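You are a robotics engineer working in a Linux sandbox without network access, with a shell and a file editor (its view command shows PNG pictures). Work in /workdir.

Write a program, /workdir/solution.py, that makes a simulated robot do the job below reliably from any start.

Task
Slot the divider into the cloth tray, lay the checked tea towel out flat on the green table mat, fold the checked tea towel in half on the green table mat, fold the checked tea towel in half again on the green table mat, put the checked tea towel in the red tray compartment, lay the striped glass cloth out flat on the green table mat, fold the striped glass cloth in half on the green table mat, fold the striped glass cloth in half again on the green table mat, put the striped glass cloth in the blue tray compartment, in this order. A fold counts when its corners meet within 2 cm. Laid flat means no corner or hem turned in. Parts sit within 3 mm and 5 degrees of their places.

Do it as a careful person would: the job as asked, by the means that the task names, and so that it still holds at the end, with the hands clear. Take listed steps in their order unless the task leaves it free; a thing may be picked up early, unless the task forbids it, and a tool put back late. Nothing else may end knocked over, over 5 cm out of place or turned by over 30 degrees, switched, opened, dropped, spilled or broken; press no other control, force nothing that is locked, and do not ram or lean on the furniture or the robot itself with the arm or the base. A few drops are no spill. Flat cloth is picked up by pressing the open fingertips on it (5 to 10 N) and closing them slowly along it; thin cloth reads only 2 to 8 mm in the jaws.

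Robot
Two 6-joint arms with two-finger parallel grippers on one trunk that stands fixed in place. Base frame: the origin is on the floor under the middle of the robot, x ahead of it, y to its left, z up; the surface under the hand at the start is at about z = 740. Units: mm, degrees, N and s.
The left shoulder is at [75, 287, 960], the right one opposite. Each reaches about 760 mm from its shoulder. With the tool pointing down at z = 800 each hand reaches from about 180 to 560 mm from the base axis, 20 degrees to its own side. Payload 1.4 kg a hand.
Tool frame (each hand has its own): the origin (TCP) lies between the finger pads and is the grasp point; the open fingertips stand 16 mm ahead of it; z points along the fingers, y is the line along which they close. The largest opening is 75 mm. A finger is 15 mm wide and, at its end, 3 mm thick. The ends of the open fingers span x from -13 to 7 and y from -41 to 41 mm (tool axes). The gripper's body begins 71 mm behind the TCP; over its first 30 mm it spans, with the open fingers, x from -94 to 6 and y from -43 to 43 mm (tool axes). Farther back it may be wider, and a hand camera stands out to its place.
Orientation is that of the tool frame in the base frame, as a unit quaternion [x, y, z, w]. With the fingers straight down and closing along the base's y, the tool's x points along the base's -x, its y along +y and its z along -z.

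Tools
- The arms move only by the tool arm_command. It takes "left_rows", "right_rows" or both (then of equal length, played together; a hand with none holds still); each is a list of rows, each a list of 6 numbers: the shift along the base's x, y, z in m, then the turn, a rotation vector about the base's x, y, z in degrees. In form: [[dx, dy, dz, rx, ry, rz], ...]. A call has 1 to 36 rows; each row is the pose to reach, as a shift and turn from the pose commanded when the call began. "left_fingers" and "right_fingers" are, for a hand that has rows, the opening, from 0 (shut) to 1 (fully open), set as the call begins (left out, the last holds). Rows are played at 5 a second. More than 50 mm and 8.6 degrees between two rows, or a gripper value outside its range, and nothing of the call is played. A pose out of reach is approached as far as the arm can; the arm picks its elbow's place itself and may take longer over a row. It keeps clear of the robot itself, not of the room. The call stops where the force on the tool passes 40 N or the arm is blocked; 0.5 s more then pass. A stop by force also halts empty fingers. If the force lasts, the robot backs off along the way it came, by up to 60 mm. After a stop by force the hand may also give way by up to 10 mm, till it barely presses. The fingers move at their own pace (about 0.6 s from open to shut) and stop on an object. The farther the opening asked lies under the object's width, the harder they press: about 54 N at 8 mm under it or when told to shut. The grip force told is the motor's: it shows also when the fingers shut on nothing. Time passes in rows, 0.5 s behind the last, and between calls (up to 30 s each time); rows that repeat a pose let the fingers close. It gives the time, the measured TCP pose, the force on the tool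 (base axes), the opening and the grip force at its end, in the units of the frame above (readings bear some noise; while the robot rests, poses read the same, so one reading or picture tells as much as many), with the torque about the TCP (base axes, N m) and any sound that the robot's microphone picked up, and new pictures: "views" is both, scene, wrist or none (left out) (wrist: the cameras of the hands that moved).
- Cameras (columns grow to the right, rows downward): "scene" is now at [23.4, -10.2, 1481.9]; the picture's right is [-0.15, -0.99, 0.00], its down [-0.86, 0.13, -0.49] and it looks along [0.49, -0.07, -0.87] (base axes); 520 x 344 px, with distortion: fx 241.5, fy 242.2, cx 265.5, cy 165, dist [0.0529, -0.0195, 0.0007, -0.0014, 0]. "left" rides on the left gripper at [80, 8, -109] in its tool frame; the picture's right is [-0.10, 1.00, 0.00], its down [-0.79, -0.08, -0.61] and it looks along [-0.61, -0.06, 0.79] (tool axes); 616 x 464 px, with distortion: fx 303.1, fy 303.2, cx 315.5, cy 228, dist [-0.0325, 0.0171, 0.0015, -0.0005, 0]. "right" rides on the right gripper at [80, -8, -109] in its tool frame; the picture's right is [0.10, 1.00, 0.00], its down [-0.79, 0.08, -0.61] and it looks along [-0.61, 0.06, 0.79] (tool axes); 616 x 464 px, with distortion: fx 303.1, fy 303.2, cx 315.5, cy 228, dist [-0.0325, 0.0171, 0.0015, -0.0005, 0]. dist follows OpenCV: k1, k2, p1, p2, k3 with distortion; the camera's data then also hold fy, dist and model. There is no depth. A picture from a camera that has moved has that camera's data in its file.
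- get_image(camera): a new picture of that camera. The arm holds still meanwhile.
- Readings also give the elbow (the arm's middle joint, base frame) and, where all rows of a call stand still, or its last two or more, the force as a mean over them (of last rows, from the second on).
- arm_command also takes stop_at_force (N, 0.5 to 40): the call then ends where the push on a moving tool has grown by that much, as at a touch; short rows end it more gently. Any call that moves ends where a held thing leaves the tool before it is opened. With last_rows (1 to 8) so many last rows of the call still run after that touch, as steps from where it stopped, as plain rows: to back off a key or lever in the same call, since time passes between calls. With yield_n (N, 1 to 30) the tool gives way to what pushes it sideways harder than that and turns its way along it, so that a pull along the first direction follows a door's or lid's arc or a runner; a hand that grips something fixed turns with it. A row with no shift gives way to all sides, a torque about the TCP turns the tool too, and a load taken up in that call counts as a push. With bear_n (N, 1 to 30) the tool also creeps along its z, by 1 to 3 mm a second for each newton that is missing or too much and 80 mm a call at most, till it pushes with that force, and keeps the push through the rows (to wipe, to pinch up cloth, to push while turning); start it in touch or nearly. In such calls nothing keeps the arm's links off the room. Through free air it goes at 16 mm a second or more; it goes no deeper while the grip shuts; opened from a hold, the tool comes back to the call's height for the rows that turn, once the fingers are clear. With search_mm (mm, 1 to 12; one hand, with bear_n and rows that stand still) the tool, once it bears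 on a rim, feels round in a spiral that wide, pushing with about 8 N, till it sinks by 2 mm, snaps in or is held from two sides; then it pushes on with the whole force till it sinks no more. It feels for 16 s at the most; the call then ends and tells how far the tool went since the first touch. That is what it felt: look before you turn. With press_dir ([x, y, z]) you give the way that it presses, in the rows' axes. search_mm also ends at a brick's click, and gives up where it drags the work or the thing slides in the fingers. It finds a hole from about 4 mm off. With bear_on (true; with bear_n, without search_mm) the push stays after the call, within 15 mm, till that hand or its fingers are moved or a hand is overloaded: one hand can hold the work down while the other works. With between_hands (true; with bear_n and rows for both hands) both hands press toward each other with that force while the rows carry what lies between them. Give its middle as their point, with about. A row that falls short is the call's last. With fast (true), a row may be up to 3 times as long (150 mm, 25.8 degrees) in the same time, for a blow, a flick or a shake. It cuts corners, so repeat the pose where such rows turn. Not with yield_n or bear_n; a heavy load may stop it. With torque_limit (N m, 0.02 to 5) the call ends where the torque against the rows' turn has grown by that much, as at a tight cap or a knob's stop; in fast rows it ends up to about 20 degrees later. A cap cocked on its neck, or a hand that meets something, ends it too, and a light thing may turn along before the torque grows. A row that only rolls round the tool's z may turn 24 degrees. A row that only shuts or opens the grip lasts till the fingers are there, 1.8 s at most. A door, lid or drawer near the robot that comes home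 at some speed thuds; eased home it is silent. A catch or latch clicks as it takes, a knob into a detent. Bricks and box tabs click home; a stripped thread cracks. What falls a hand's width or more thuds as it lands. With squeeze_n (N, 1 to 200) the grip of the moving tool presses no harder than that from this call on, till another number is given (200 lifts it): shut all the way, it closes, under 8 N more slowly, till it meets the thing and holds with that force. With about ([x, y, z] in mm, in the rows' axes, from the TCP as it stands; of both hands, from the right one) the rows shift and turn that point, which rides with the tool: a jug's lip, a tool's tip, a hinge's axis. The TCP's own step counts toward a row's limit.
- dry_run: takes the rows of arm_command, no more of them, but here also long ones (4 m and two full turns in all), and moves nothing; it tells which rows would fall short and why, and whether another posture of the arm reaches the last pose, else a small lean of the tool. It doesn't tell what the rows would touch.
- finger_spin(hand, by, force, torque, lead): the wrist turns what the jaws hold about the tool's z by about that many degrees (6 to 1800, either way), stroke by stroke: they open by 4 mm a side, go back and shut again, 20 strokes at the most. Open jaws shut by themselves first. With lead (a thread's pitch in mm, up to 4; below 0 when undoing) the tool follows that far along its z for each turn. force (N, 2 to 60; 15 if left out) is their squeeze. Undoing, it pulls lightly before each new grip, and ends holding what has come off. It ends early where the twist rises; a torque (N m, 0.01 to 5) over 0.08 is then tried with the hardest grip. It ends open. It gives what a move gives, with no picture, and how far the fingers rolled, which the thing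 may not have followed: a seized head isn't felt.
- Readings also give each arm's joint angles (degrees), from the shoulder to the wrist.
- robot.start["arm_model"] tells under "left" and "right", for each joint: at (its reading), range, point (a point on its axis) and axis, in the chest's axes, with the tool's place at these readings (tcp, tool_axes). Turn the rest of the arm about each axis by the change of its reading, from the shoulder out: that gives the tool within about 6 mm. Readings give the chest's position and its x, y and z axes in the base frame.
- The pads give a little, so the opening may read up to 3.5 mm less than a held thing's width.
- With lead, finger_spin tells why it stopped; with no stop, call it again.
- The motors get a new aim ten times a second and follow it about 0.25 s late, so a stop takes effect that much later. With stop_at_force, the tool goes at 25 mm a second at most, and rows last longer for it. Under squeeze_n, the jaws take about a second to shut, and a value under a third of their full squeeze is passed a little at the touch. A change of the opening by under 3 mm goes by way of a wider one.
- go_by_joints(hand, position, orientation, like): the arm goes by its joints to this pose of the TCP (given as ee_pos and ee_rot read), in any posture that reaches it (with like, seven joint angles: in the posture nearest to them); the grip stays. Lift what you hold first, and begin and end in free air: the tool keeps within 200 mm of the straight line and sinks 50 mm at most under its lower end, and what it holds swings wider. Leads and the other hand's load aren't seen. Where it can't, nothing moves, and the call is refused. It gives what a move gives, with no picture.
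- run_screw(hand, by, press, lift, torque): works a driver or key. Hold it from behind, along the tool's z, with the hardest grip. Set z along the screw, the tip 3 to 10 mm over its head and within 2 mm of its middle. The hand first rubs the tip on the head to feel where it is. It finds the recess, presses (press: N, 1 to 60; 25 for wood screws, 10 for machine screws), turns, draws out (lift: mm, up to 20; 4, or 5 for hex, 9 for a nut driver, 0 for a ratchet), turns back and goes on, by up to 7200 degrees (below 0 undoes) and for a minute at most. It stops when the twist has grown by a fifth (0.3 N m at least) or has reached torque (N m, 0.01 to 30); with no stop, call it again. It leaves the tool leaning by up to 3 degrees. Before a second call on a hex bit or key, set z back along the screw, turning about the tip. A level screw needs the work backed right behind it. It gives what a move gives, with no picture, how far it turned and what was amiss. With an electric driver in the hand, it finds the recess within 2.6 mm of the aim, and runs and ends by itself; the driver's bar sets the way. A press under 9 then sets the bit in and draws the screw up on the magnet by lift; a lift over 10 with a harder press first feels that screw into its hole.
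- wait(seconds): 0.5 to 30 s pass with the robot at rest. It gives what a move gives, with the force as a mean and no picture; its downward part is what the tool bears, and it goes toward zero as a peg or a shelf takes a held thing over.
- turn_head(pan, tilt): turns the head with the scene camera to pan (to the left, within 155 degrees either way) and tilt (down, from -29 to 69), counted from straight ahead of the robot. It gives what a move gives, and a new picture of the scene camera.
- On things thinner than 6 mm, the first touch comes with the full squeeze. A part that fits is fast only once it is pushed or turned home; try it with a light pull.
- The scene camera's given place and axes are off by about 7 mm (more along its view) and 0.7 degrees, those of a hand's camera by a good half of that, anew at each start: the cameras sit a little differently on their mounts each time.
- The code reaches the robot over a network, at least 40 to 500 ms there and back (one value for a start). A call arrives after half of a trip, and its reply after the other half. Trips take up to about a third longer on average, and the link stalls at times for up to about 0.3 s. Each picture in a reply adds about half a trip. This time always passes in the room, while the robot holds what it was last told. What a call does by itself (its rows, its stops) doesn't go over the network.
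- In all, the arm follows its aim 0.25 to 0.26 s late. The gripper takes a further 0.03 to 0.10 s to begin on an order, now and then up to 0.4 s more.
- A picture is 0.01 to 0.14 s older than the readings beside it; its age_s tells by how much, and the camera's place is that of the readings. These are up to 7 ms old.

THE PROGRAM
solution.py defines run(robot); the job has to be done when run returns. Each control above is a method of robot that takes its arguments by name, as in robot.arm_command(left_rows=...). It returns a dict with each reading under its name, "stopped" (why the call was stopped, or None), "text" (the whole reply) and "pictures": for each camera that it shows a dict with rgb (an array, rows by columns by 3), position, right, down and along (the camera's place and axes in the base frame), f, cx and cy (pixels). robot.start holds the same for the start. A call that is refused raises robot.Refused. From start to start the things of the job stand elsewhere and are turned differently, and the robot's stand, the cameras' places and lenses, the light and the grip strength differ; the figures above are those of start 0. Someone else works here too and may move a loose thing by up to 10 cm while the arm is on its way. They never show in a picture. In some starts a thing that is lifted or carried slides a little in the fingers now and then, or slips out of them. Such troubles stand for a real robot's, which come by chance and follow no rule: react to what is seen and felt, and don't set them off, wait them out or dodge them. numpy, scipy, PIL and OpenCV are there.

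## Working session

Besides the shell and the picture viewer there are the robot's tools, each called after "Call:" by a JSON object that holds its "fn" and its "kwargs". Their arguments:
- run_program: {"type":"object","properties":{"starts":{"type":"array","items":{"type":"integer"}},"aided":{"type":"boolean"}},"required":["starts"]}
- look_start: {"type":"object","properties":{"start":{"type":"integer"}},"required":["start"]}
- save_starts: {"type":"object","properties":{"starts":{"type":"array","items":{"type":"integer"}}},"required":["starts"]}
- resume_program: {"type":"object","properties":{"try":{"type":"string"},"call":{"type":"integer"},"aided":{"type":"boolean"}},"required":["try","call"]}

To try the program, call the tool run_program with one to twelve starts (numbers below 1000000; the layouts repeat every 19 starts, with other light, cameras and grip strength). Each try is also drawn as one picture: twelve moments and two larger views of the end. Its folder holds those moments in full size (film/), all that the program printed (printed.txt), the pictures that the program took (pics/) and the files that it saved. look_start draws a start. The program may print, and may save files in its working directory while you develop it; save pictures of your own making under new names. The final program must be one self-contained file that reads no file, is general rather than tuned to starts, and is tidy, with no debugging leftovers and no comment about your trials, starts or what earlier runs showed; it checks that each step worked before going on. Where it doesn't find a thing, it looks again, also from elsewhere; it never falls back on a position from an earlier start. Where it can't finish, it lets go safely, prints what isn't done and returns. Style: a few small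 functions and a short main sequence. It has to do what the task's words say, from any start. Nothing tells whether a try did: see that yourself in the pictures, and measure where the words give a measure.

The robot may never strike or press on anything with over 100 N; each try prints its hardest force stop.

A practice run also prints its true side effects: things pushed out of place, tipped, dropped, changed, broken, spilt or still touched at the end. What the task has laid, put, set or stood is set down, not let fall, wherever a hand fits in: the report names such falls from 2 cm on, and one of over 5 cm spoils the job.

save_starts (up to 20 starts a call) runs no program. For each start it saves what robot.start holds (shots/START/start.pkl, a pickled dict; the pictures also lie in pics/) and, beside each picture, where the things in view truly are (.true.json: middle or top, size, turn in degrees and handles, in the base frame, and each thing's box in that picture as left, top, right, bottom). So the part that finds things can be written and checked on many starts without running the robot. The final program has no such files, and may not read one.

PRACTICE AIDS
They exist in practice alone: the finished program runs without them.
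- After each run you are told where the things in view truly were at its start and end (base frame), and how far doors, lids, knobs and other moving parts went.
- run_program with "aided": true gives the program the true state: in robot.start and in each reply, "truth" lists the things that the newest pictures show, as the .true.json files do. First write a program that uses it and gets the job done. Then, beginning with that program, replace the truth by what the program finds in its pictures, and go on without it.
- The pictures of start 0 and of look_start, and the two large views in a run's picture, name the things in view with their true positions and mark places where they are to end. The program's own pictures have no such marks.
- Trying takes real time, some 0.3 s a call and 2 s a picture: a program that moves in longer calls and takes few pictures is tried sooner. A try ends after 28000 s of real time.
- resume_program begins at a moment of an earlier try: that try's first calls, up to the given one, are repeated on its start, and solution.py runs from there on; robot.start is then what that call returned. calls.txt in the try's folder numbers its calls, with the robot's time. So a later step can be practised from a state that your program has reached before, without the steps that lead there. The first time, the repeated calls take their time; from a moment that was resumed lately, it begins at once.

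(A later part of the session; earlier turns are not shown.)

View /workdir/v.png

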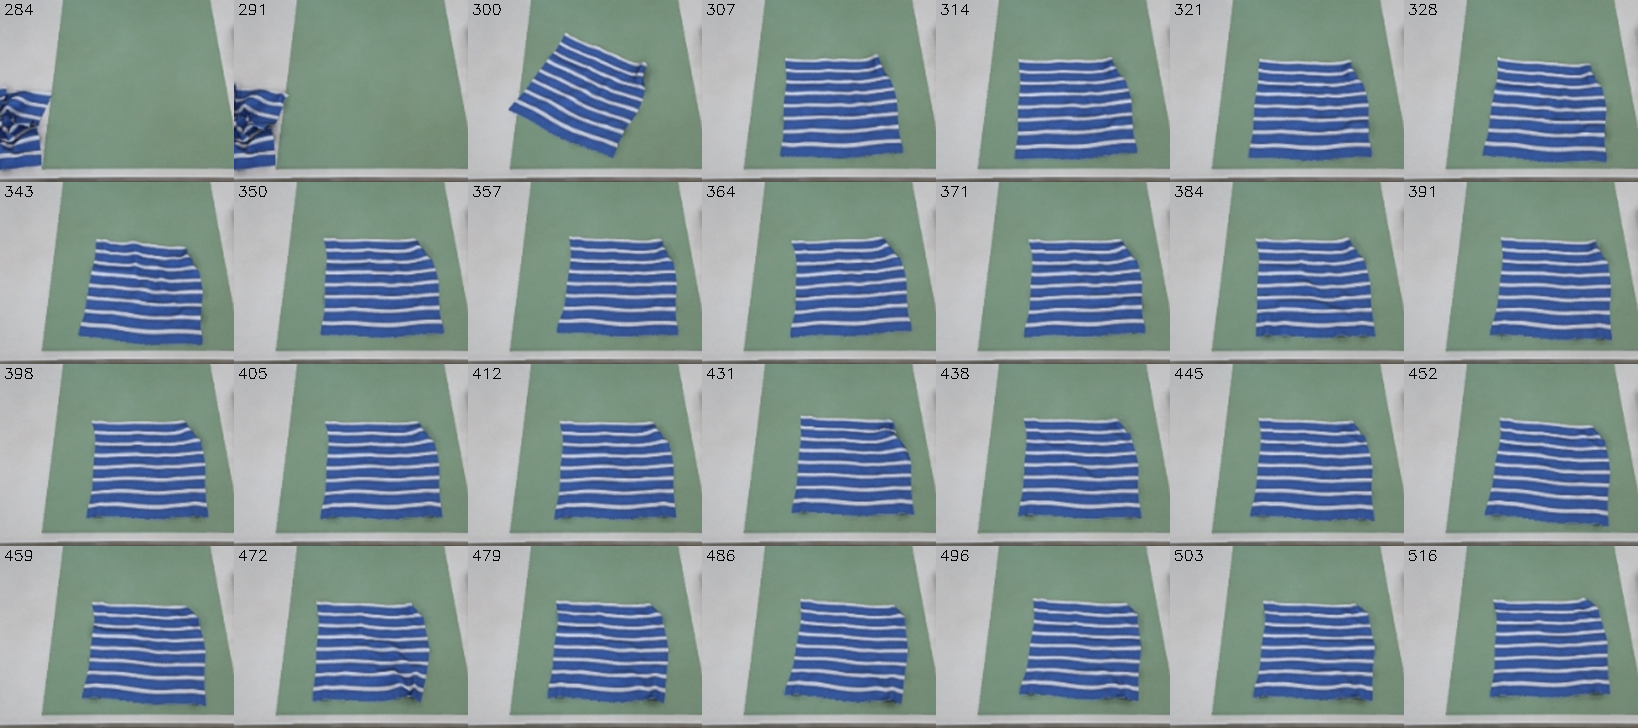

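```bash
cd /workdir; wc -l dev/p*.py; cat dev/p1_core.py
```

```text
  564 dev/p1_core.py
  234 dev/p2_divider.py
   97 dev/p3_cloth.py
  278 dev/p4_fold.py
  156 dev/p5_job.py
 1329 total
import re

import cv2
import numpy as np
from scipy import ndimage as ndi
from scipy.optimize import least_squares, minimize
from scipy.spatial import cKDTree
from scipy.spatial.transform import Rotation

# Lengths are mm and angles degrees. The frame is the base frame as the head camera sees the mat in it.
TABLE_Z, MAT_Z = 740.0, 741.0
MAT_SIZE = (560.0, 440.0)
TIP = np.array([7.0, 0.0, 16.0])                    # between the fingertips' points, in tool axes
TIP_EDGES = np.array([[7.2, -39, 16], [7.2, 39, 16]])  # what a hand camera sees as the open fingers' points
JOINT_STIFFNESS = np.array([80.0, 80, 80, 10, 10, 10])  # N m per radian
WHITE = 190.0                                       # the table's grey level in a balanced picture
UP = np.array([0.0, 0.0, 1.0])


class Trouble(Exception):
    """A step that could not be done."""


class Mishap(Exception):
    """A move or grasp that went wrong, after which the step may be tried again."""


# ---------------------------------------------------------------- geometry

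def turn(vector):
    """Rotation matrix of a rotation vector in degrees."""
    return cv2.Rodrigues(np.radians(np.asarray(vector, float)))[0]


def turn_vector(matrix):
    return Rotation.from_matrix(matrix).as_rotvec(degrees=True)


def unit(vector):
    return np.asarray(vector, float) / (np.linalg.norm(vector) + 1e-9)


def heading(vector):
    return float(np.degrees(np.arctan2(vector[1], vector[0])))


def towards(angle):
    return np.array([np.cos(np.radians(angle)), np.sin(np.radians(angle))])


def left_of(vector):
    return np.array([-vector[1], vector[0]])


def wrap(angle, period=360.0):
    return (angle + period / 2) % period - period / 2


def at(xy, z):
    return np.array([xy[0], xy[1], z], float)


def facing(yaw, lean=0.0):
    """Fingers down and closing across `yaw`, their tips swung towards `yaw` by `lean`."""
    return turn([0, 0, yaw]) @ turn([0, -lean, 0]) @ np.diag([-1.0, 1.0, -1.0])


def between(a, b, share):
    return a[0] + (b[0] - a[0]) * share, turn(turn_vector(b[1] @ a[1].T) * share) @ a[1]


def steps_between(a, b, shift, angle):
    return 1 + int(max(np.linalg.norm(b[0] - a[0]) / shift, np.linalg.norm(turn_vector(b[1] @ a[1].T)) / angle))


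def row_between(a, b):
    return np.r_[(b[0] - a[0]) / 1000, turn_vector(b[1] @ a[1].T)].tolist()


def rectangle(centre, yaw, size):
    """Corners, anticlockwise from the far right one."""
    along, across = towards(yaw) * size[0] / 2, towards(yaw + 90) * size[1] / 2
    return np.array([centre[:2] + a * along + b * across for a, b in ((1, -1), (1, 1), (-1, 1), (-1, -1))])


def within(corners, places, margin=0.0):
    """Which places lie within an anticlockwise polygon."""
    return np.all([(places - a) @ left_of(unit(b - a)) > margin for a, b in zip(corners, np.roll(corners, -1, 0))], 0)


# ---------------------------------------------------------------- pictures

class View:
    """A picture with its camera; `white` is the colour that this camera gives the table."""

    def __init__(self, picture, white=WHITE):
        self.rgb = np.clip(np.asarray(picture["rgb"]) * (WHITE / white), 0, 255).astype(np.uint8)
        self.place = np.array(picture["position"], float)
        self.axes = Rotation.from_matrix(np.array([picture[k] for k in ("right", "down", "along")]).T).as_matrix()
        self.lens = np.array([[picture["f"], 0, picture["cx"]],
                              [0, picture.get("fy", picture["f"]), picture["cy"]], [0, 0, 1.0]])
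        self.dist = np.array(picture.get("dist", np.zeros(5)), float)

    def rays(self, pixels):
        pixels = np.asarray(pixels, float).reshape(-1, 1, 2)
        flat = (cv2.undistortPoints(pixels, self.lens, self.dist) if len(pixels) else pixels).reshape(-1, 2)
        return np.c_[flat, np.ones(len(flat))]

    def ground(self, pixels, z):
        """Where the pixels' rays meet the level z."""
        rays = self.rays(pixels) @ self.axes.T
        return (self.place + rays * ((z - self.place[2]) / np.minimum(rays[:, 2:], -1e-3)))[:, :2]

    def pixels(self, points):
        local = (np.asarray(points, float).reshape(-1, 3) - self.place) @ self.axes
        x, y = np.clip(local[:, :2] / np.maximum(local[:, 2:], 1.0), -1.6, 1.6).T
        k1, k2, p1, p2, k3 = self.dist
        r2 = x * x + y * y
        radial = 1 + r2 * (k1 + r2 * (k2 + r2 * k3))
        bent = np.c_[x * radial + 2 * p1 * x * y + p2 * (r2 + 2 * x * x), y * radial + p1 * (r2 + 2 * y * y) + 2 * p2 * x * y]
        return bent * np.diag(self.lens)[:2] + self.lens[:2, 2]


class Plan:
    """A picture redrawn as a map of the table."""

    def __init__(self, view, z=MAT_Z + 2, step=2.0, box=(230, 890, -300, 520)):
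        self.origin, self.step = np.array([box[0], box[2]], float), step
        self.places = np.stack(np.meshgrid(np.arange(*box[:2], step), np.arange(*box[2:], step), indexing="ij"), -1)
        pixels = view.pixels(np.c_[self.places.reshape(-1, 2), np.full(self.places[..., 0].size, z)])
        self.pixels = pixels.reshape(self.places.shape).astype(np.float32)
        self.seen = ((self.pixels > 1) & (self.pixels < np.array(view.rgb.shape[1::-1]) - 2)).all(2)
        self.rgb = self.redraw(view.rgb)

    def redraw(self, image):
        return cv2.remap(image, self.pixels, None, cv2.INTER_CUBIC)

    def border(self, mask):
        contours, _ = cv2.findContours(mask.astype(np.uint8), cv2.RETR_EXTERNAL, cv2.CHAIN_APPROX_NONE)
        return self.origin + self.step * max(contours, key=cv2.contourArea)[:, 0, ::-1]


def remounted(place, axes, shift):
    """A camera pose moved by six numbers in its own axes."""
    return place + axes @ shift[:3], axes @ turn(shift[3:6])


def blobs(mask, least):
    labels, count = ndi.label(mask)
    return np.isin(labels, 1 + np.flatnonzero(np.bincount(labels.ravel(), minlength=count + 1)[1:] >= least))


def is_green(rgb):
    r, g, b = cv2.GaussianBlur(rgb.astype(np.float32), (0, 0), 0.7).transpose(2, 0, 1)
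    return (g - (r + b) / 2 > 0.11 * ((r + g + b) / 3 + 15)) & (g > 1.04 * r) & (g > 1.04 * b)


def dyed(rgb, colour, depth=1.35):
    r, g, b = cv2.GaussianBlur(rgb.astype(np.float32), (0, 0), 0.7).transpose(2, 0, 1) + 8
    return (r > depth * g) & (g < 1.35 * b) if colour == "red" else (b > 1.25 * r) & (b > 1.1 * g)


def outline(rgb, mask, reach=4.0):
    """The mask's border to a fraction of a pixel, its outward normals, and the colours inside and outside."""
    gy, gx = np.gradient(cv2.GaussianBlur(mask.astype(np.float32), (0, 0), 2.0))
    v, u = np.nonzero(mask & ~ndi.binary_erosion(mask, border_value=1))
    normals = -np.c_[gx[v, u], gy[v, u]]
    normals /= np.linalg.norm(normals, axis=1, keepdims=True) + 1e-9
    steps = np.arange(-reach + 0.5, reach + 0.6, 0.5)
    line = np.c_[u, v][:, None] + normals[:, None] * steps[:, None]
    colours = np.stack([ndi.map_coordinates(rgb[..., c].astype(np.float32), [line[..., 1], line[..., 0]], order=1)
                        for c in range(3)], -1)
    inner, outer = colours[:, :3].mean(1), colours[:, -3:].mean(1)
    change = inner - outer
    share = ((colours - outer[:, None]) * change[:, None]).sum(2) / ((change ** 2).sum(1, keepdims=True) + 1e-6)
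    points = np.c_[u, v] + normals * (steps[0] - 0.25 + 0.5 * np.clip(share, 0, 1).sum(1))[:, None]
    keep = (line.min((1, 2)) > 1) & (line.max(1) < np.array(mask.shape[::-1]) - 2).all(1)
    return points[keep], normals[keep], inner[keep], outer[keep]


def straight_run(points, tolerance):
    """Which of the points lie on their best line."""
    pairs = np.random.default_rng(0).integers(len(points), size=(120, 2))
    steps = points[pairs[:, 1]] - points[pairs[:, 0]]
    lengths = np.linalg.norm(steps, axis=1, keepdims=True)
    normals = steps[:, ::-1] * [-1, 1] / (lengths + 1e-12)
    near = (np.abs(((points - points[pairs[:, :1]]) * normals[:, None]).sum(2)) < tolerance) & (lengths > 0)
    return near[near.sum(1).argmax()]


def side_lines(view, points, normals, z, yaw, least=40):
    """Sorts border pixels to the sides of a level rectangle; gives (side, ray) for two points of each side."""
    if len(points) < least:
        return []
    ground = view.ground(points, z)
    outward = (view.ground(points + normals[:, ::-1] * [1, -1], z) - ground)[:, ::-1] * [1, -1]
    outward *= np.sign((outward * (view.ground(points + normals, z) - ground)).sum(1, keepdims=True))
    sides = np.round((np.degrees(np.arctan2(outward[:, 1], outward[:, 0])) - yaw) / 90).astype(int) % 4
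    found = []
    for side in range(4):
        flat = view.rays(points)[sides == side, :2]
        if len(flat) >= least and len(flat := flat[straight_run(flat, 0.8 / view.lens[0, 0])]) >= least:
            _, spread, axes = np.linalg.svd(flat - flat.mean(0), full_matrices=False)
            found += [(side, np.r_[flat.mean(0) + end * axes[0] * spread[0] / len(flat) ** 0.5, 1]) for end in (-1, 1)]
    return found


def line_errors(place, axes, lines, corners, z):
    """How far, in about pixels, the sighted sides lie from those of a level rectangle."""
    if not lines:
        return np.zeros(0)
    sides, rays = np.array([side for side, _ in lines]), np.array([ray for _, ray in lines])
    corners = np.c_[corners, np.full(4, z)] - place
    planes = np.cross(corners[sides], corners[(sides + 1) % 4]) @ axes
    return 300 * (planes * rays).sum(1) / np.hypot(planes[:, 0], planes[:, 1])


def mat_border(view):
    """Where the mat meets the bare table: pixels, outward normals and the table's colours."""
    points, normals, inner, outer = outline(view.rgb, blobs(ndi.binary_opening(is_green(view.rgb), iterations=2), 600))
    table = (outer.min(1) > 0.9 * inner[:, 1]) & (np.ptp(outer, axis=1) < 0.33 * outer.max(1))
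    return points[table], normals[table], outer[table]


def mat_lines(view, yaw):
    return side_lines(view, *mat_border(view)[:2], MAT_Z, yaw)


def table_colour(pictures):
    """The colour that a camera gives the table: roughly that of its bright pixels, then that beside the mat."""
    colours = np.vstack([np.asarray(picture["rgb"], float)[::4, ::4].reshape(-1, 3) for picture in pictures])
    low, high = np.percentile(colours.min(1), [85, 97])
    rough = np.median(colours[(colours.min(1) >= low) & (colours.min(1) <= high)], axis=0)
    beside = np.vstack([mat_border(View(picture, rough))[2] for picture in pictures])
    return rough / WHITE * np.percentile(beside, 60, axis=0) if len(beside) > 50 else rough


def finger_points(rgb, guesses):
    """The points of the two dark fingers near the guessed pixels."""
    found = []
    for u, v in guesses.astype(int):
        patch = cv2.resize(rgb[v - 35:v + 35, u - 35:u + 35, 1].astype(np.float32), None, fx=4, fy=4,
                           interpolation=cv2.INTER_CUBIC)
        labels, _ = ndi.label(patch < (np.percentile(patch, 4) + np.median(patch)) / 2)
        if not labels[-1].any():
            return None
        rows, columns = np.nonzero(labels == np.bincount(labels[-1][labels[-1] > 0]).argmax())
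        point = rows < rows.min() + 12
        found.append([u - 35.4 + columns[point].mean() / 4, v - 37.4 + rows[point].mean() / 4])
    return np.array(found)


# ---------------------------------------------------------------- arms

class Arm:
    """Kinematics of one arm, and the gap between its readings and where it truly is."""

    JOINTS = [0, 1, 3, 4, 5, 6]
    # Joint offsets, sag of joints 2 to 4, shift of the foot, shift and turn of the camera: expected value and spread.
    USUAL = np.array([0, 0, 0, 0, 0, 0, 0.04, 0.08, 0.25, 0, 0, 0, 0, 0, 0, 0, 0, 0])
    SPREAD = np.array([1, 1, 1, 3, 2.5, 3.5, 0.02, 0.04, 0.15, 14, 12, 4, 4, 4, 8, 0.4, 0.4, 0.4])

    def __init__(self, side, start):
        model, chest = start["arm_model"][side], np.array(start["chest position"])
        self.side, self.sign = side, 1 if side == "left" else -1
        self.zero, self.limits = np.array(model["at"])[self.JOINTS], np.array(model["range"])[self.JOINTS]
        self.axes = np.array([unit(model["axis"][j]) for j in self.JOINTS])
        self.points, self.tcp = np.array(model["point"])[self.JOINTS] + chest, model["tcp"] + chest
        self.tool = Rotation.from_matrix(np.array(model["tool_axes"]).T).as_matrix()
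        self.errors = self.USUAL.copy()
        self.read(start)
        self.told = self.reading       # the commanded pose, in the readings' terms
        self.aim = self.pose           # the true pose that it stands for
        self.push, self.adrift = 0.0, False
        camera = View(start["pictures"][side])
        self.mount = self.reading[1].T @ (camera.place - self.reading[0]), self.reading[1].T @ camera.axes

    def read(self, reply):
        self.reading = (np.array(reply[self.side + "_ee_pos"], float),
                        Rotation.from_quat(reply[self.side + "_ee_rot"]).as_matrix())
        self.joints = np.array(reply[self.side + "_joint angles"], float)[self.JOINTS]
        self.force, self.width = np.array(reply[self.side + "_contact_force"]), reply[self.side + "_width"]

    def chain(self, joints):
        """Tool place and axes, and each joint's point and axis."""
        axes, shift, points, pins = np.eye(3), np.zeros(3), [], []
        for point, axis, angle in zip(self.points, self.axes, joints - self.zero):
            points.append(axes @ point + shift)
            pins.append(axes @ axis)
            step = turn(axis * angle)
            shift, axes = shift + axes @ (point - step @ point), axes @ step
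        return axes @ self.tcp + shift, axes @ self.tool, np.array(points), np.array(pins)

    def bearing(self, place):
        return heading(place[:2] - self.points[0, :2])

    def solve(self, place, axes):
        """Joint angles for a pose, and whether they reach it with room to spare."""
        joints = np.array([self.bearing(place) * self.axes[0, 2], 30, 80, 50, 90, 0])
        joints[5] = wrap(heading(axes[:, 1]) - 90 - self.bearing(place)) * np.sign(self.chain(joints)[3][5, 2])
        for _ in range(25):
            here, tool, points, pins = self.chain(joints)
            miss = np.r_[place - here, 200 * cv2.Rodrigues(axes @ tool.T)[0].ravel()]
            if np.linalg.norm(miss) < 0.2:
                return joints, joints[2] > 22
            slopes = np.vstack([np.cross(pins, here - points).T, 200 * pins.T])
            step = np.degrees(np.linalg.solve(slopes.T @ slopes + 25 * np.eye(6), slopes.T @ miss))
            joints = np.clip(joints + step * min(1, 25 / np.abs(step).max()), self.limits[:, 0] + 3, self.limits[:, 1] - 3)
        return joints, False

    def gap(self, joints, errors=None):
        """The turn and shift that take read places to true ones in this posture."""
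        errors = self.errors if errors is None else errors
        place, axes, points, pins = self.chain(joints)
        weights = [(1.5, (points[1] + points[2]) / 2), (1.0, (points[2] + points[3]) / 2),
                   (0.5, points[4]), (0.4, points[5]), (0.6, points[5] + 40 * axes[:, 2])]
        bent = joints + errors[:6]
        for j in (1, 2, 3):
            moment = sum(mass * (centre - points[j]) for mass, centre in weights[j - 1:])
            bent[j] += errors[5 + j] * 0.00981 * (pins[j, 1] * moment[0] - pins[j, 0] * moment[1])
        true_place, true_axes, _, _ = self.chain(bent)
        rotation = true_axes @ axes.T
        return rotation, true_place + errors[9:12] - rotation @ place

    @property
    def pose(self):
        """Where the tool truly is."""
        rotation, shift = self.gap(self.joints)
        return rotation @ self.reading[0] + shift, rotation @ self.reading[1]

    def command(self, place, axes, push=0.0):
        """The pose to tell for a true pose; `push` (N) preloads the soft joints straight down."""
        told = place, axes
        for _ in range(2):
            joints, reached = self.solve(*told)
            rotation, shift = self.gap(joints)
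            told = rotation.T @ (place - shift), rotation.T @ axes
        if push:
            here, tool, points, pins = self.chain(joints)
            torques = np.cross(pins, here - points) @ (-push * UP) / 1000
            there, sprung, _, _ = self.chain(joints + np.degrees(torques / JOINT_STIFFNESS))
            told = told[0] + there - here, sprung @ tool.T @ told[1]
        return told

    def reaches(self, place, axes):
        return self.solve(*self.command(place, axes))[1]

    def leaned(self, place, axes):
        """The axes, with the fingers swung away from the shoulder as far as the place needs."""
        pivot = np.r_[towards(self.bearing(place) - 90), 0]
        return next((tried for lean in range(0, 72, 4) if self.reaches(place, tried := turn(lean * pivot) @ axes)), axes)

    def camera(self, view, joints, errors=None):
        rotation, shift = self.gap(joints, errors)
        errors = self.errors if errors is None else errors
        return remounted(rotation @ view.place + shift, rotation @ view.axes, errors[12:])

    def calibrate(self, sightings, mat):
        """Fits the errors to (view, joints, mat lines) sightings and to the fingers in them; gives the misfit."""
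        view = sightings[0][0]
        local = (TIP_EDGES - self.mount[0]) @ self.mount[1]
        steady = np.percentile([s[0].rgb for s in sightings], 75, axis=0)
        seen = finger_points(steady, view.pixels(view.place + local @ view.axes.T))
        if seen is None:
            return np.inf

        def misfit(scaled):
            errors = self.USUAL + scaled * self.SPREAD
            tips = (local - errors[12:15]) @ turn(errors[15:])
            return np.concatenate([line_errors(*self.camera(v, q, errors), lines, mat, MAT_Z) for v, q, lines in sightings]
                                  + [600 * (tips / tips[:, 2:] - view.rays(seen))[:, :2].ravel(), scaled])

        fit = least_squares(misfit, least_squares(misfit, np.zeros(18), max_nfev=8).x, loss="soft_l1", f_scale=2, max_nfev=12)
        self.errors = self.USUAL + fit.x * self.SPREAD
        return np.median(np.abs(fit.fun[:-22]))


class Rig:
    """The robot with its calibration: takes and gives true poses."""

    def __init__(self, robot):
        self.robot = robot
        self.left, self.right = self.arms = Arm("left", robot.start), Arm("right", robot.start)
        self.head_shift, self.whites = np.zeros(6), {}
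        self.mat = self.mat_centre = self.mat_yaw = self.edge = None

    def take(self, reply):
        for arm in self.arms:
            arm.read(reply)
        return reply

    def look(self, arm=None):
        """A new picture from a hand, or from the head."""
        name = arm.side if arm else "scene"
        view = View(self.robot.get_image(camera=name)["pictures"][name], self.whites[name])
        view.place, view.axes = arm.camera(view, arm.joints) if arm else remounted(view.place, view.axes, self.head_shift)
        DBG.view(self, name, view)  #DBG
        return view

    def rows(self, paths, speed):
        """Commanded poses, five a second, along straight legs that all the given hands finish together."""
        rows, ends = {arm: [arm.told] for arm in paths}, {}
        legs = {arm: [(*arm.aim, arm.push)] + [(*pose, 0.0)[:3] for pose in path] for arm, path in paths.items()}
        for k in range(1, max(map(len, legs.values()))):
            spans = {arm: (leg[k - 1], leg[k]) for arm, leg in legs.items() if k < len(leg)}
            pieces = max(steps_between(a, b, 90, 32) for a, b in spans.values())
            for share in np.arange(1, pieces + 1) / pieces:
                goals = {arm: rows[arm][-1] for arm in paths}
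                for arm, (a, b) in spans.items():
                    place, axes = between(a, b, share)
                    ends[arm] = place, arm.leaned(place, axes), a[2] + (b[2] - a[2]) * share
                    goals[arm] = arm.command(*ends[arm])
                count = max(steps_between(rows[arm][-1], goals[arm], min(speed / 5, 48), 8) for arm in paths)
                for arm in paths:
                    rows[arm] += [between(rows[arm][-1], goals[arm], s / count) for s in range(1, count + 1)]
        return rows, ends

    def play(self, paths, speed=200.0, hold=0, fingers=None, **options):
        """Plays {arm: [(place, axes[, push]), ...]} together. Gives None, or why the robot stopped."""
        rows, ends = self.rows(paths, speed)
        rows = {arm: poses[1:] + poses[-1:] * hold for arm, poses in rows.items()}
        while any(rows.values()):
            call = {arm.side + "_fingers": float(np.clip(mm / 75, 0, 1)) for arm, mm in (fingers or {}).items()}
            for arm, poses in rows.items():
                call[arm.side + "_rows"] = [row_between(arm.told, pose) for pose in poses[:36]]
            reply = self.take(self.robot.arm_command(**call, **options))
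            short = [(int(row), float(mm)) for row, mm in re.findall(r"\(row (\d+):.*?short by ([\d.]+) mm", reply["text"])]
            played = min(short)[0] if short else 36         # a row that falls short ends the call
            stop = reply["stopped"] or ("out of reach" if any(mm > 8 for _, mm in short) else None)
            for arm, poses in rows.items():
                arm.told, rows[arm] = poses[:played][-1], poses[played:]
                if stop:
                    arm.told, arm.aim, arm.push = arm.reading, arm.pose, 0.0
                elif arm in ends:
                    arm.aim, arm.push = ends[arm][:2], ends[arm][2]
                arm.adrift |= bool(stop or short)
            DBG.moved(self, paths, reply)  #DBG
            if stop:
                return stop
        return None

    def move(self, paths, **options):
        if stop := self.play(paths, **options):
            raise Mishap(stop)

    def can_follow(self, arm, poses):
        """Whether the robot lets the hand go through these poses."""
        rows = [row_between(arm.told, arm.command(*pose)) for pose in poses]
        return "short by" not in self.robot.dry_run(**{arm.side + "_rows": rows})["text"]

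    def grip(self, fingers, squeeze=200, rows=1):
        """Sets {arm: opening} with the hands standing still."""
        self.play({arm: [] for arm in fingers}, hold=rows, fingers=fingers, squeeze_n=squeeze)

    def jump(self, arm, place, axes):
        """Goes through free air by the joints, which also renews the commanded pose."""
        axes = arm.leaned(place, axes)
        told = arm.command(place, axes)
        try:
            reply = self.take(self.robot.go_by_joints(hand=arm.side, position=told[0].tolist(),
                                                      orientation=Rotation.from_matrix(told[1]).as_quat().tolist()))
        except self.robot.Refused:
            return self.play({arm: [(place, axes)]})
        arm.told, arm.aim = (arm.reading, arm.pose) if reply["stopped"] else (told, (place, axes))
        arm.push, arm.adrift = 0.0, bool(reply["stopped"])
        DBG.moved(self, [arm], reply)  #DBG
        return reply["stopped"]

    def park(self, arms=None, wide=False):
        """Takes the hands up and aside, out of the head's view of the mat (wide: of the whole table)."""
        paths = {}
        for arm in arms or self.arms:
            bearing = arm.sign * (55 if wide else 12)
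            place = at(arm.points[0, :2] + 270 * towards(bearing), 960)
            rise = arm.aim[0] + UP * max(0.0, 850 - arm.aim[0][2])
            paths[arm] = [(rise, arm.aim[1]), (place, facing(bearing))]
        self.play(paths, speed=240, hold=1)
        for arm in paths:
            if arm.adrift:
                self.jump(arm, *paths[arm][-1])


def find_mat(rig):
    """Finds the mat, and corrects the head camera's pose by it."""
    for pan, tilt in ((0, 58), (-8, 54), (8, 62)):
        picture = rig.take(rig.robot.turn_head(pan=pan, tilt=tilt))["pictures"]["scene"]
        rig.whites["scene"] = table_colour([picture])
        view = View(picture, rig.whites["scene"])
        rows, columns = np.nonzero(blobs(ndi.binary_opening(is_green(view.rgb), iterations=2), 3000))
        if len(rows) == 0:
            continue
        centre, _, angle = cv2.minAreaRect(view.ground(np.c_[columns, rows], MAT_Z).astype(np.float32))
        lines = mat_lines(view, wrap(angle, 90))
        if len(lines) < 8:
            continue

        def misfit(x):
            seen = line_errors(*remounted(view.place, view.axes, x[3:]), lines, rectangle(x, x[2], MAT_SIZE), MAT_Z)
            return np.r_[seen / 0.3, x[3:] / [7, 7, 14, 0.7, 0.7, 0.7]]

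        fit = least_squares(misfit, np.r_[centre, wrap(angle, 90), np.zeros(6)])
        DBG.say("mat", fit.x, fit.fun[:8])  #DBG
        if np.abs(fit.fun).max() < 6:
            rig.mat_centre, rig.mat_yaw, rig.head_shift = fit.x[:2], fit.x[2], fit.x[3:]
            rig.mat = rectangle(rig.mat_centre, rig.mat_yaw, MAT_SIZE)
            return
    raise Trouble("the green mat is not to be seen")


def calibrate(rig, arm):
    """Looks at the mat's edges from several poses to learn where the hand truly is."""
    poses = [(-320, 90, 930, -15, 0), (-290, -10, 900, -60, 0), (-250, 170, 860, -45, 0), (-240, -60, 840, 10, 0),
             (-130, 130, 870, -95, 0), (-40, 160, 850, -20, 22), (-70, 20, 880, -55, 30), (-250, 120, 1040, -30, 20)]
    pictures, postures = [], []
    for attempt in range(2):
        for ahead, aside, z, yaw, lean in poses:
            place = rig.mat_centre + ahead * towards(rig.mat_yaw) + arm.sign * aside * towards(rig.mat_yaw + 90)
            rig.jump(arm, at(place, z + 25 * attempt), facing(rig.mat_yaw + arm.sign * yaw, lean))
            rig.take(rig.robot.wait(seconds=0.5))
            pictures.append(rig.robot.get_image(camera=arm.side)["pictures"][arm.side])
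            postures.append(arm.joints)
        rig.whites[arm.side] = table_colour(pictures)
        views = [View(picture, rig.whites[arm.side]) for picture in pictures]
        sightings = [(view, joints, mat_lines(view, rig.mat_yaw)) for view, joints in zip(views, postures)]
        misfit = arm.calibrate(sightings, rig.mat)
        arm.aim = arm.pose
        DBG.say("cal", arm.side, misfit, arm.errors, [len(s[2]) // 2 for s in sightings])  #DBG
        if misfit < 2.5 and sum(len(s[2]) for s in sightings) >= 24:
            return
    raise Trouble(f"the {arm.side} hand cannot tell its place from the mat")


def find_edge(rig):
    """Finds the table's edge before the mat, where its brightness ends: a point level with the mat's middle, and the way ahead."""
    arm, near, ahead = rig.right, rig.mat[2:].mean(0), towards(rig.mat_yaw)
    backs, asides = np.arange(3, 120, 0.5), np.arange(-190, 0, 10)
    places = near - backs[:, None] * ahead + asides[:, None, None] * left_of(ahead)
    for height in (860, 900, 940):
        rig.play({arm: [(at(near + 50 * ahead - 130 * left_of(ahead), height), facing(rig.mat_yaw + 90))]}, hold=2, fingers={arm: 75})
        view = rig.look(arm)
        pixels = view.pixels(np.c_[places.reshape(-1, 2), np.full(places[..., 0].size, TABLE_Z)])
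        blue = ndi.map_coordinates(view.rgb[..., 2].astype(float), pixels.T[::-1], order=1).reshape(places.shape[:2])
        gaps = backs[np.argmax(blue < 0.8 * np.median(blue[:, :12], axis=1, keepdims=True), axis=1)]
        good = straight_run(np.c_[asides, gaps], 1.0)
        DBG.say("TEDGE", gaps)  #DBG
        if good.sum() > 9 and gaps[good].min() > 8:
            slope, gap = np.polyfit(asides[good], gaps[good], 1)
            rig.edge = near - gap * ahead, rig.mat_yaw + np.degrees(slope)
            DBG.say("TEDGE", gap, np.degrees(slope), rig.edge)  #DBG
            return
    raise Trouble("the table's edge is not to be seen")


def search(rig, finder, name, arm):
    """What the finder makes of the head's picture, or else of the hand's from several places."""
    for place in (None, None, (250, 250, 1030), (330, 100, 1030), (250, 400, 1030)):
        if place:
            rig.play({arm: [(np.array(place) * [1.0, arm.sign, 1.0], facing(0, -8))]}, hold=2)
        found = finder(rig.look(arm if place else None))
        if found is not None:
            return found
        if not place:
            rig.park(wide=True)
    raise Trouble(f"the {name} is not to be seen")
```

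```bash
cd /workdir; cat dev/p3_cloth.py
```

```text
# ---------------------------------------------------------------- seeing cloth

def closed(mask, radius):
    return ndi.distance_transform_edt(ndi.distance_transform_edt(~mask) <= radius) > radius


def cloth_mask(plan, mat, colour):
    """The cloth of that colour: on the mat all that is not green, beside it what its pattern spans."""
    beside_tray = (plan.places - mat[0]) @ unit(mat[1] - mat[0]) > -30
    own = blobs(dyed(plan.rgb, colour) & beside_tray, 60 / plan.step ** 2)
    other = blobs(dyed(plan.rgb, "blue" if colour == "red" else "red") & beside_tray, 60 / plan.step ** 2)
    mask = closed(own, 24 / plan.step) | within(mat, plan.places, 4) & ~is_green(plan.rgb) & plan.seen
    if other.any():
        mask &= ndi.distance_transform_edt(~own) < ndi.distance_transform_edt(~other)
    labels, count = ndi.label(ndi.binary_opening(mask, iterations=2))
    votes = np.bincount(labels[own], minlength=count + 2)[1:]
    return ndi.binary_fill_holes(labels == 1 + votes.argmax()) if votes.max() * plan.step ** 2 > 1500 else None


def four_corners(border):
    """The widest quadrangle within a border, anticlockwise, with blurred corners sharpened."""
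    hull = cv2.convexHull(border.astype(np.float32))[:, 0].astype(float)
    cross = hull[:, None, 0] * hull[:, 1] - hull[:, None, 1] * hull[:, 0]
    areas = cross[:, :, None] + cross[None] + cross.T[:, None]
    i, j = np.unravel_index(np.ptp(areas, axis=2).argmax(), cross.shape)
    corners = hull[[i, areas[i, j].argmin(), j, areas[i, j].argmax()]]
    sharp = corners.copy()
    for k, corner in enumerate(corners):
        distances, lines = np.linalg.norm(border - corner, axis=1), []
        sides = [unit(corners[(k + turn_by) % 4] - corner) for turn_by in (-1, 1)]
        for side, other in (sides, sides[::-1]):
            run = border[(distances > 10) & (distances < 45) & ((border - corner) @ (side - other) > 0)]
            if len(run) > 5:
                normal = np.linalg.svd(run - run.mean(0))[2][1]
                lines.append(np.r_[normal, normal @ run.mean(0)])
        if len(lines) == 2:
            meeting = np.linalg.lstsq(np.array(lines)[:, :2], np.array(lines)[:, 2], rcond=None)[0]
            if np.linalg.norm(meeting - corner) < 8:
                sharp[k] = meeting
    return sharp


def matched(corners, goal):
    """The corners in the order of the goal's."""
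    return max((np.roll(corners, k, 0) for k in range(4)), key=lambda c: ((c - c.mean(0)) * (goal - goal.mean(0))).sum())


def yaw_of(corners):
    return heading(corners[0] + corners[1] - corners[2] - corners[3] - left_of(corners[1] + corners[2] - corners[0] - corners[3]))


def sides_of(corners):
    """Lengths of the far, left, near and right sides."""
    return np.linalg.norm(np.roll(corners, -1, 0) - corners, axis=1)


class Shape:
    """A cloth's outline on the table; its corners run anticlockwise from the far right one."""

    def __init__(self, plan, mask, mat):
        self.border, self.area = plan.border(mask), mask.sum() * plan.step ** 2
        self.middle, self.on_mat = plan.places[mask].mean(0), within(mat, plan.places[mask]).mean()
        self.corners = matched(four_corners(self.border), mat)

    def depths(self, points):
        """How far the points lie inside the outline."""
        return np.array([cv2.pointPolygonTest(self.border.astype(np.float32), tuple(map(float, p)), True) for p in points])

    def fit(self, size):
        """The rectangle of that size that hugs the outline best, and by how much each side falls short of it."""
        def outside(pose):
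            local = (self.border[::3] - pose[:2]) @ np.array([towards(pose[2]), towards(pose[2] + 90)]).T
            return (np.abs(local) - np.divide(size, 2)).max(1)

        pose = least_squares(lambda x: np.where((d := outside(x)) > 0, d, -3 * np.log1p(np.abs(d) / 3)),
                             np.r_[self.corners.mean(0), yaw_of(self.corners)], diff_step=None, x_scale=[1, 1, 0.3]).x
        corners = rectangle(pose, pose[2], size)
        return corners, np.array([-self.depths(np.linspace(corners[k], corners[(k + 1) % 4], 25)) for k in range(4)])

    def matches(self, size, slack):
        corners, short = self.fit(size)
        return short.max() < slack and within(corners, self.border, -slack).all()

    def span(self, a, b):
        """Where the line through two points leaves the cloth."""
        along = unit(b - a)
        reach = ((self.border - a) @ along)[np.abs((self.border - a) @ left_of(along)) < 10]
        return a + along * (reach.min() + 2), a + along * (reach.max() - 2)

    def follow(self, later, mat):
        """Shifts and turns this outline on to the part of a later one that lies on the mat."""
        seen, tree = later.border[within(mat, later.border, 8)][::2], cKDTree(self.border)
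        here, there = self.corners[:2].mean(0), later.corners[:2].mean(0)
        x = minimize(lambda x: np.hypot(tree.query(here + (seen - there - x[:2]) @ turn([0, 0, x[2]])[:2, :2])[0], 2).mean(),
                     np.zeros(3), method="Nelder-Mead", options={"initial_simplex": np.eye(4, 3) * 3, "xatol": 0.1, "fatol": 0.01}).x
        self.border, self.corners, self.middle = (there + x[:2] + (points - here) @ turn([0, 0, x[2]])[:2, :2].T
                                                  for points in (self.border, self.corners, self.middle))
```

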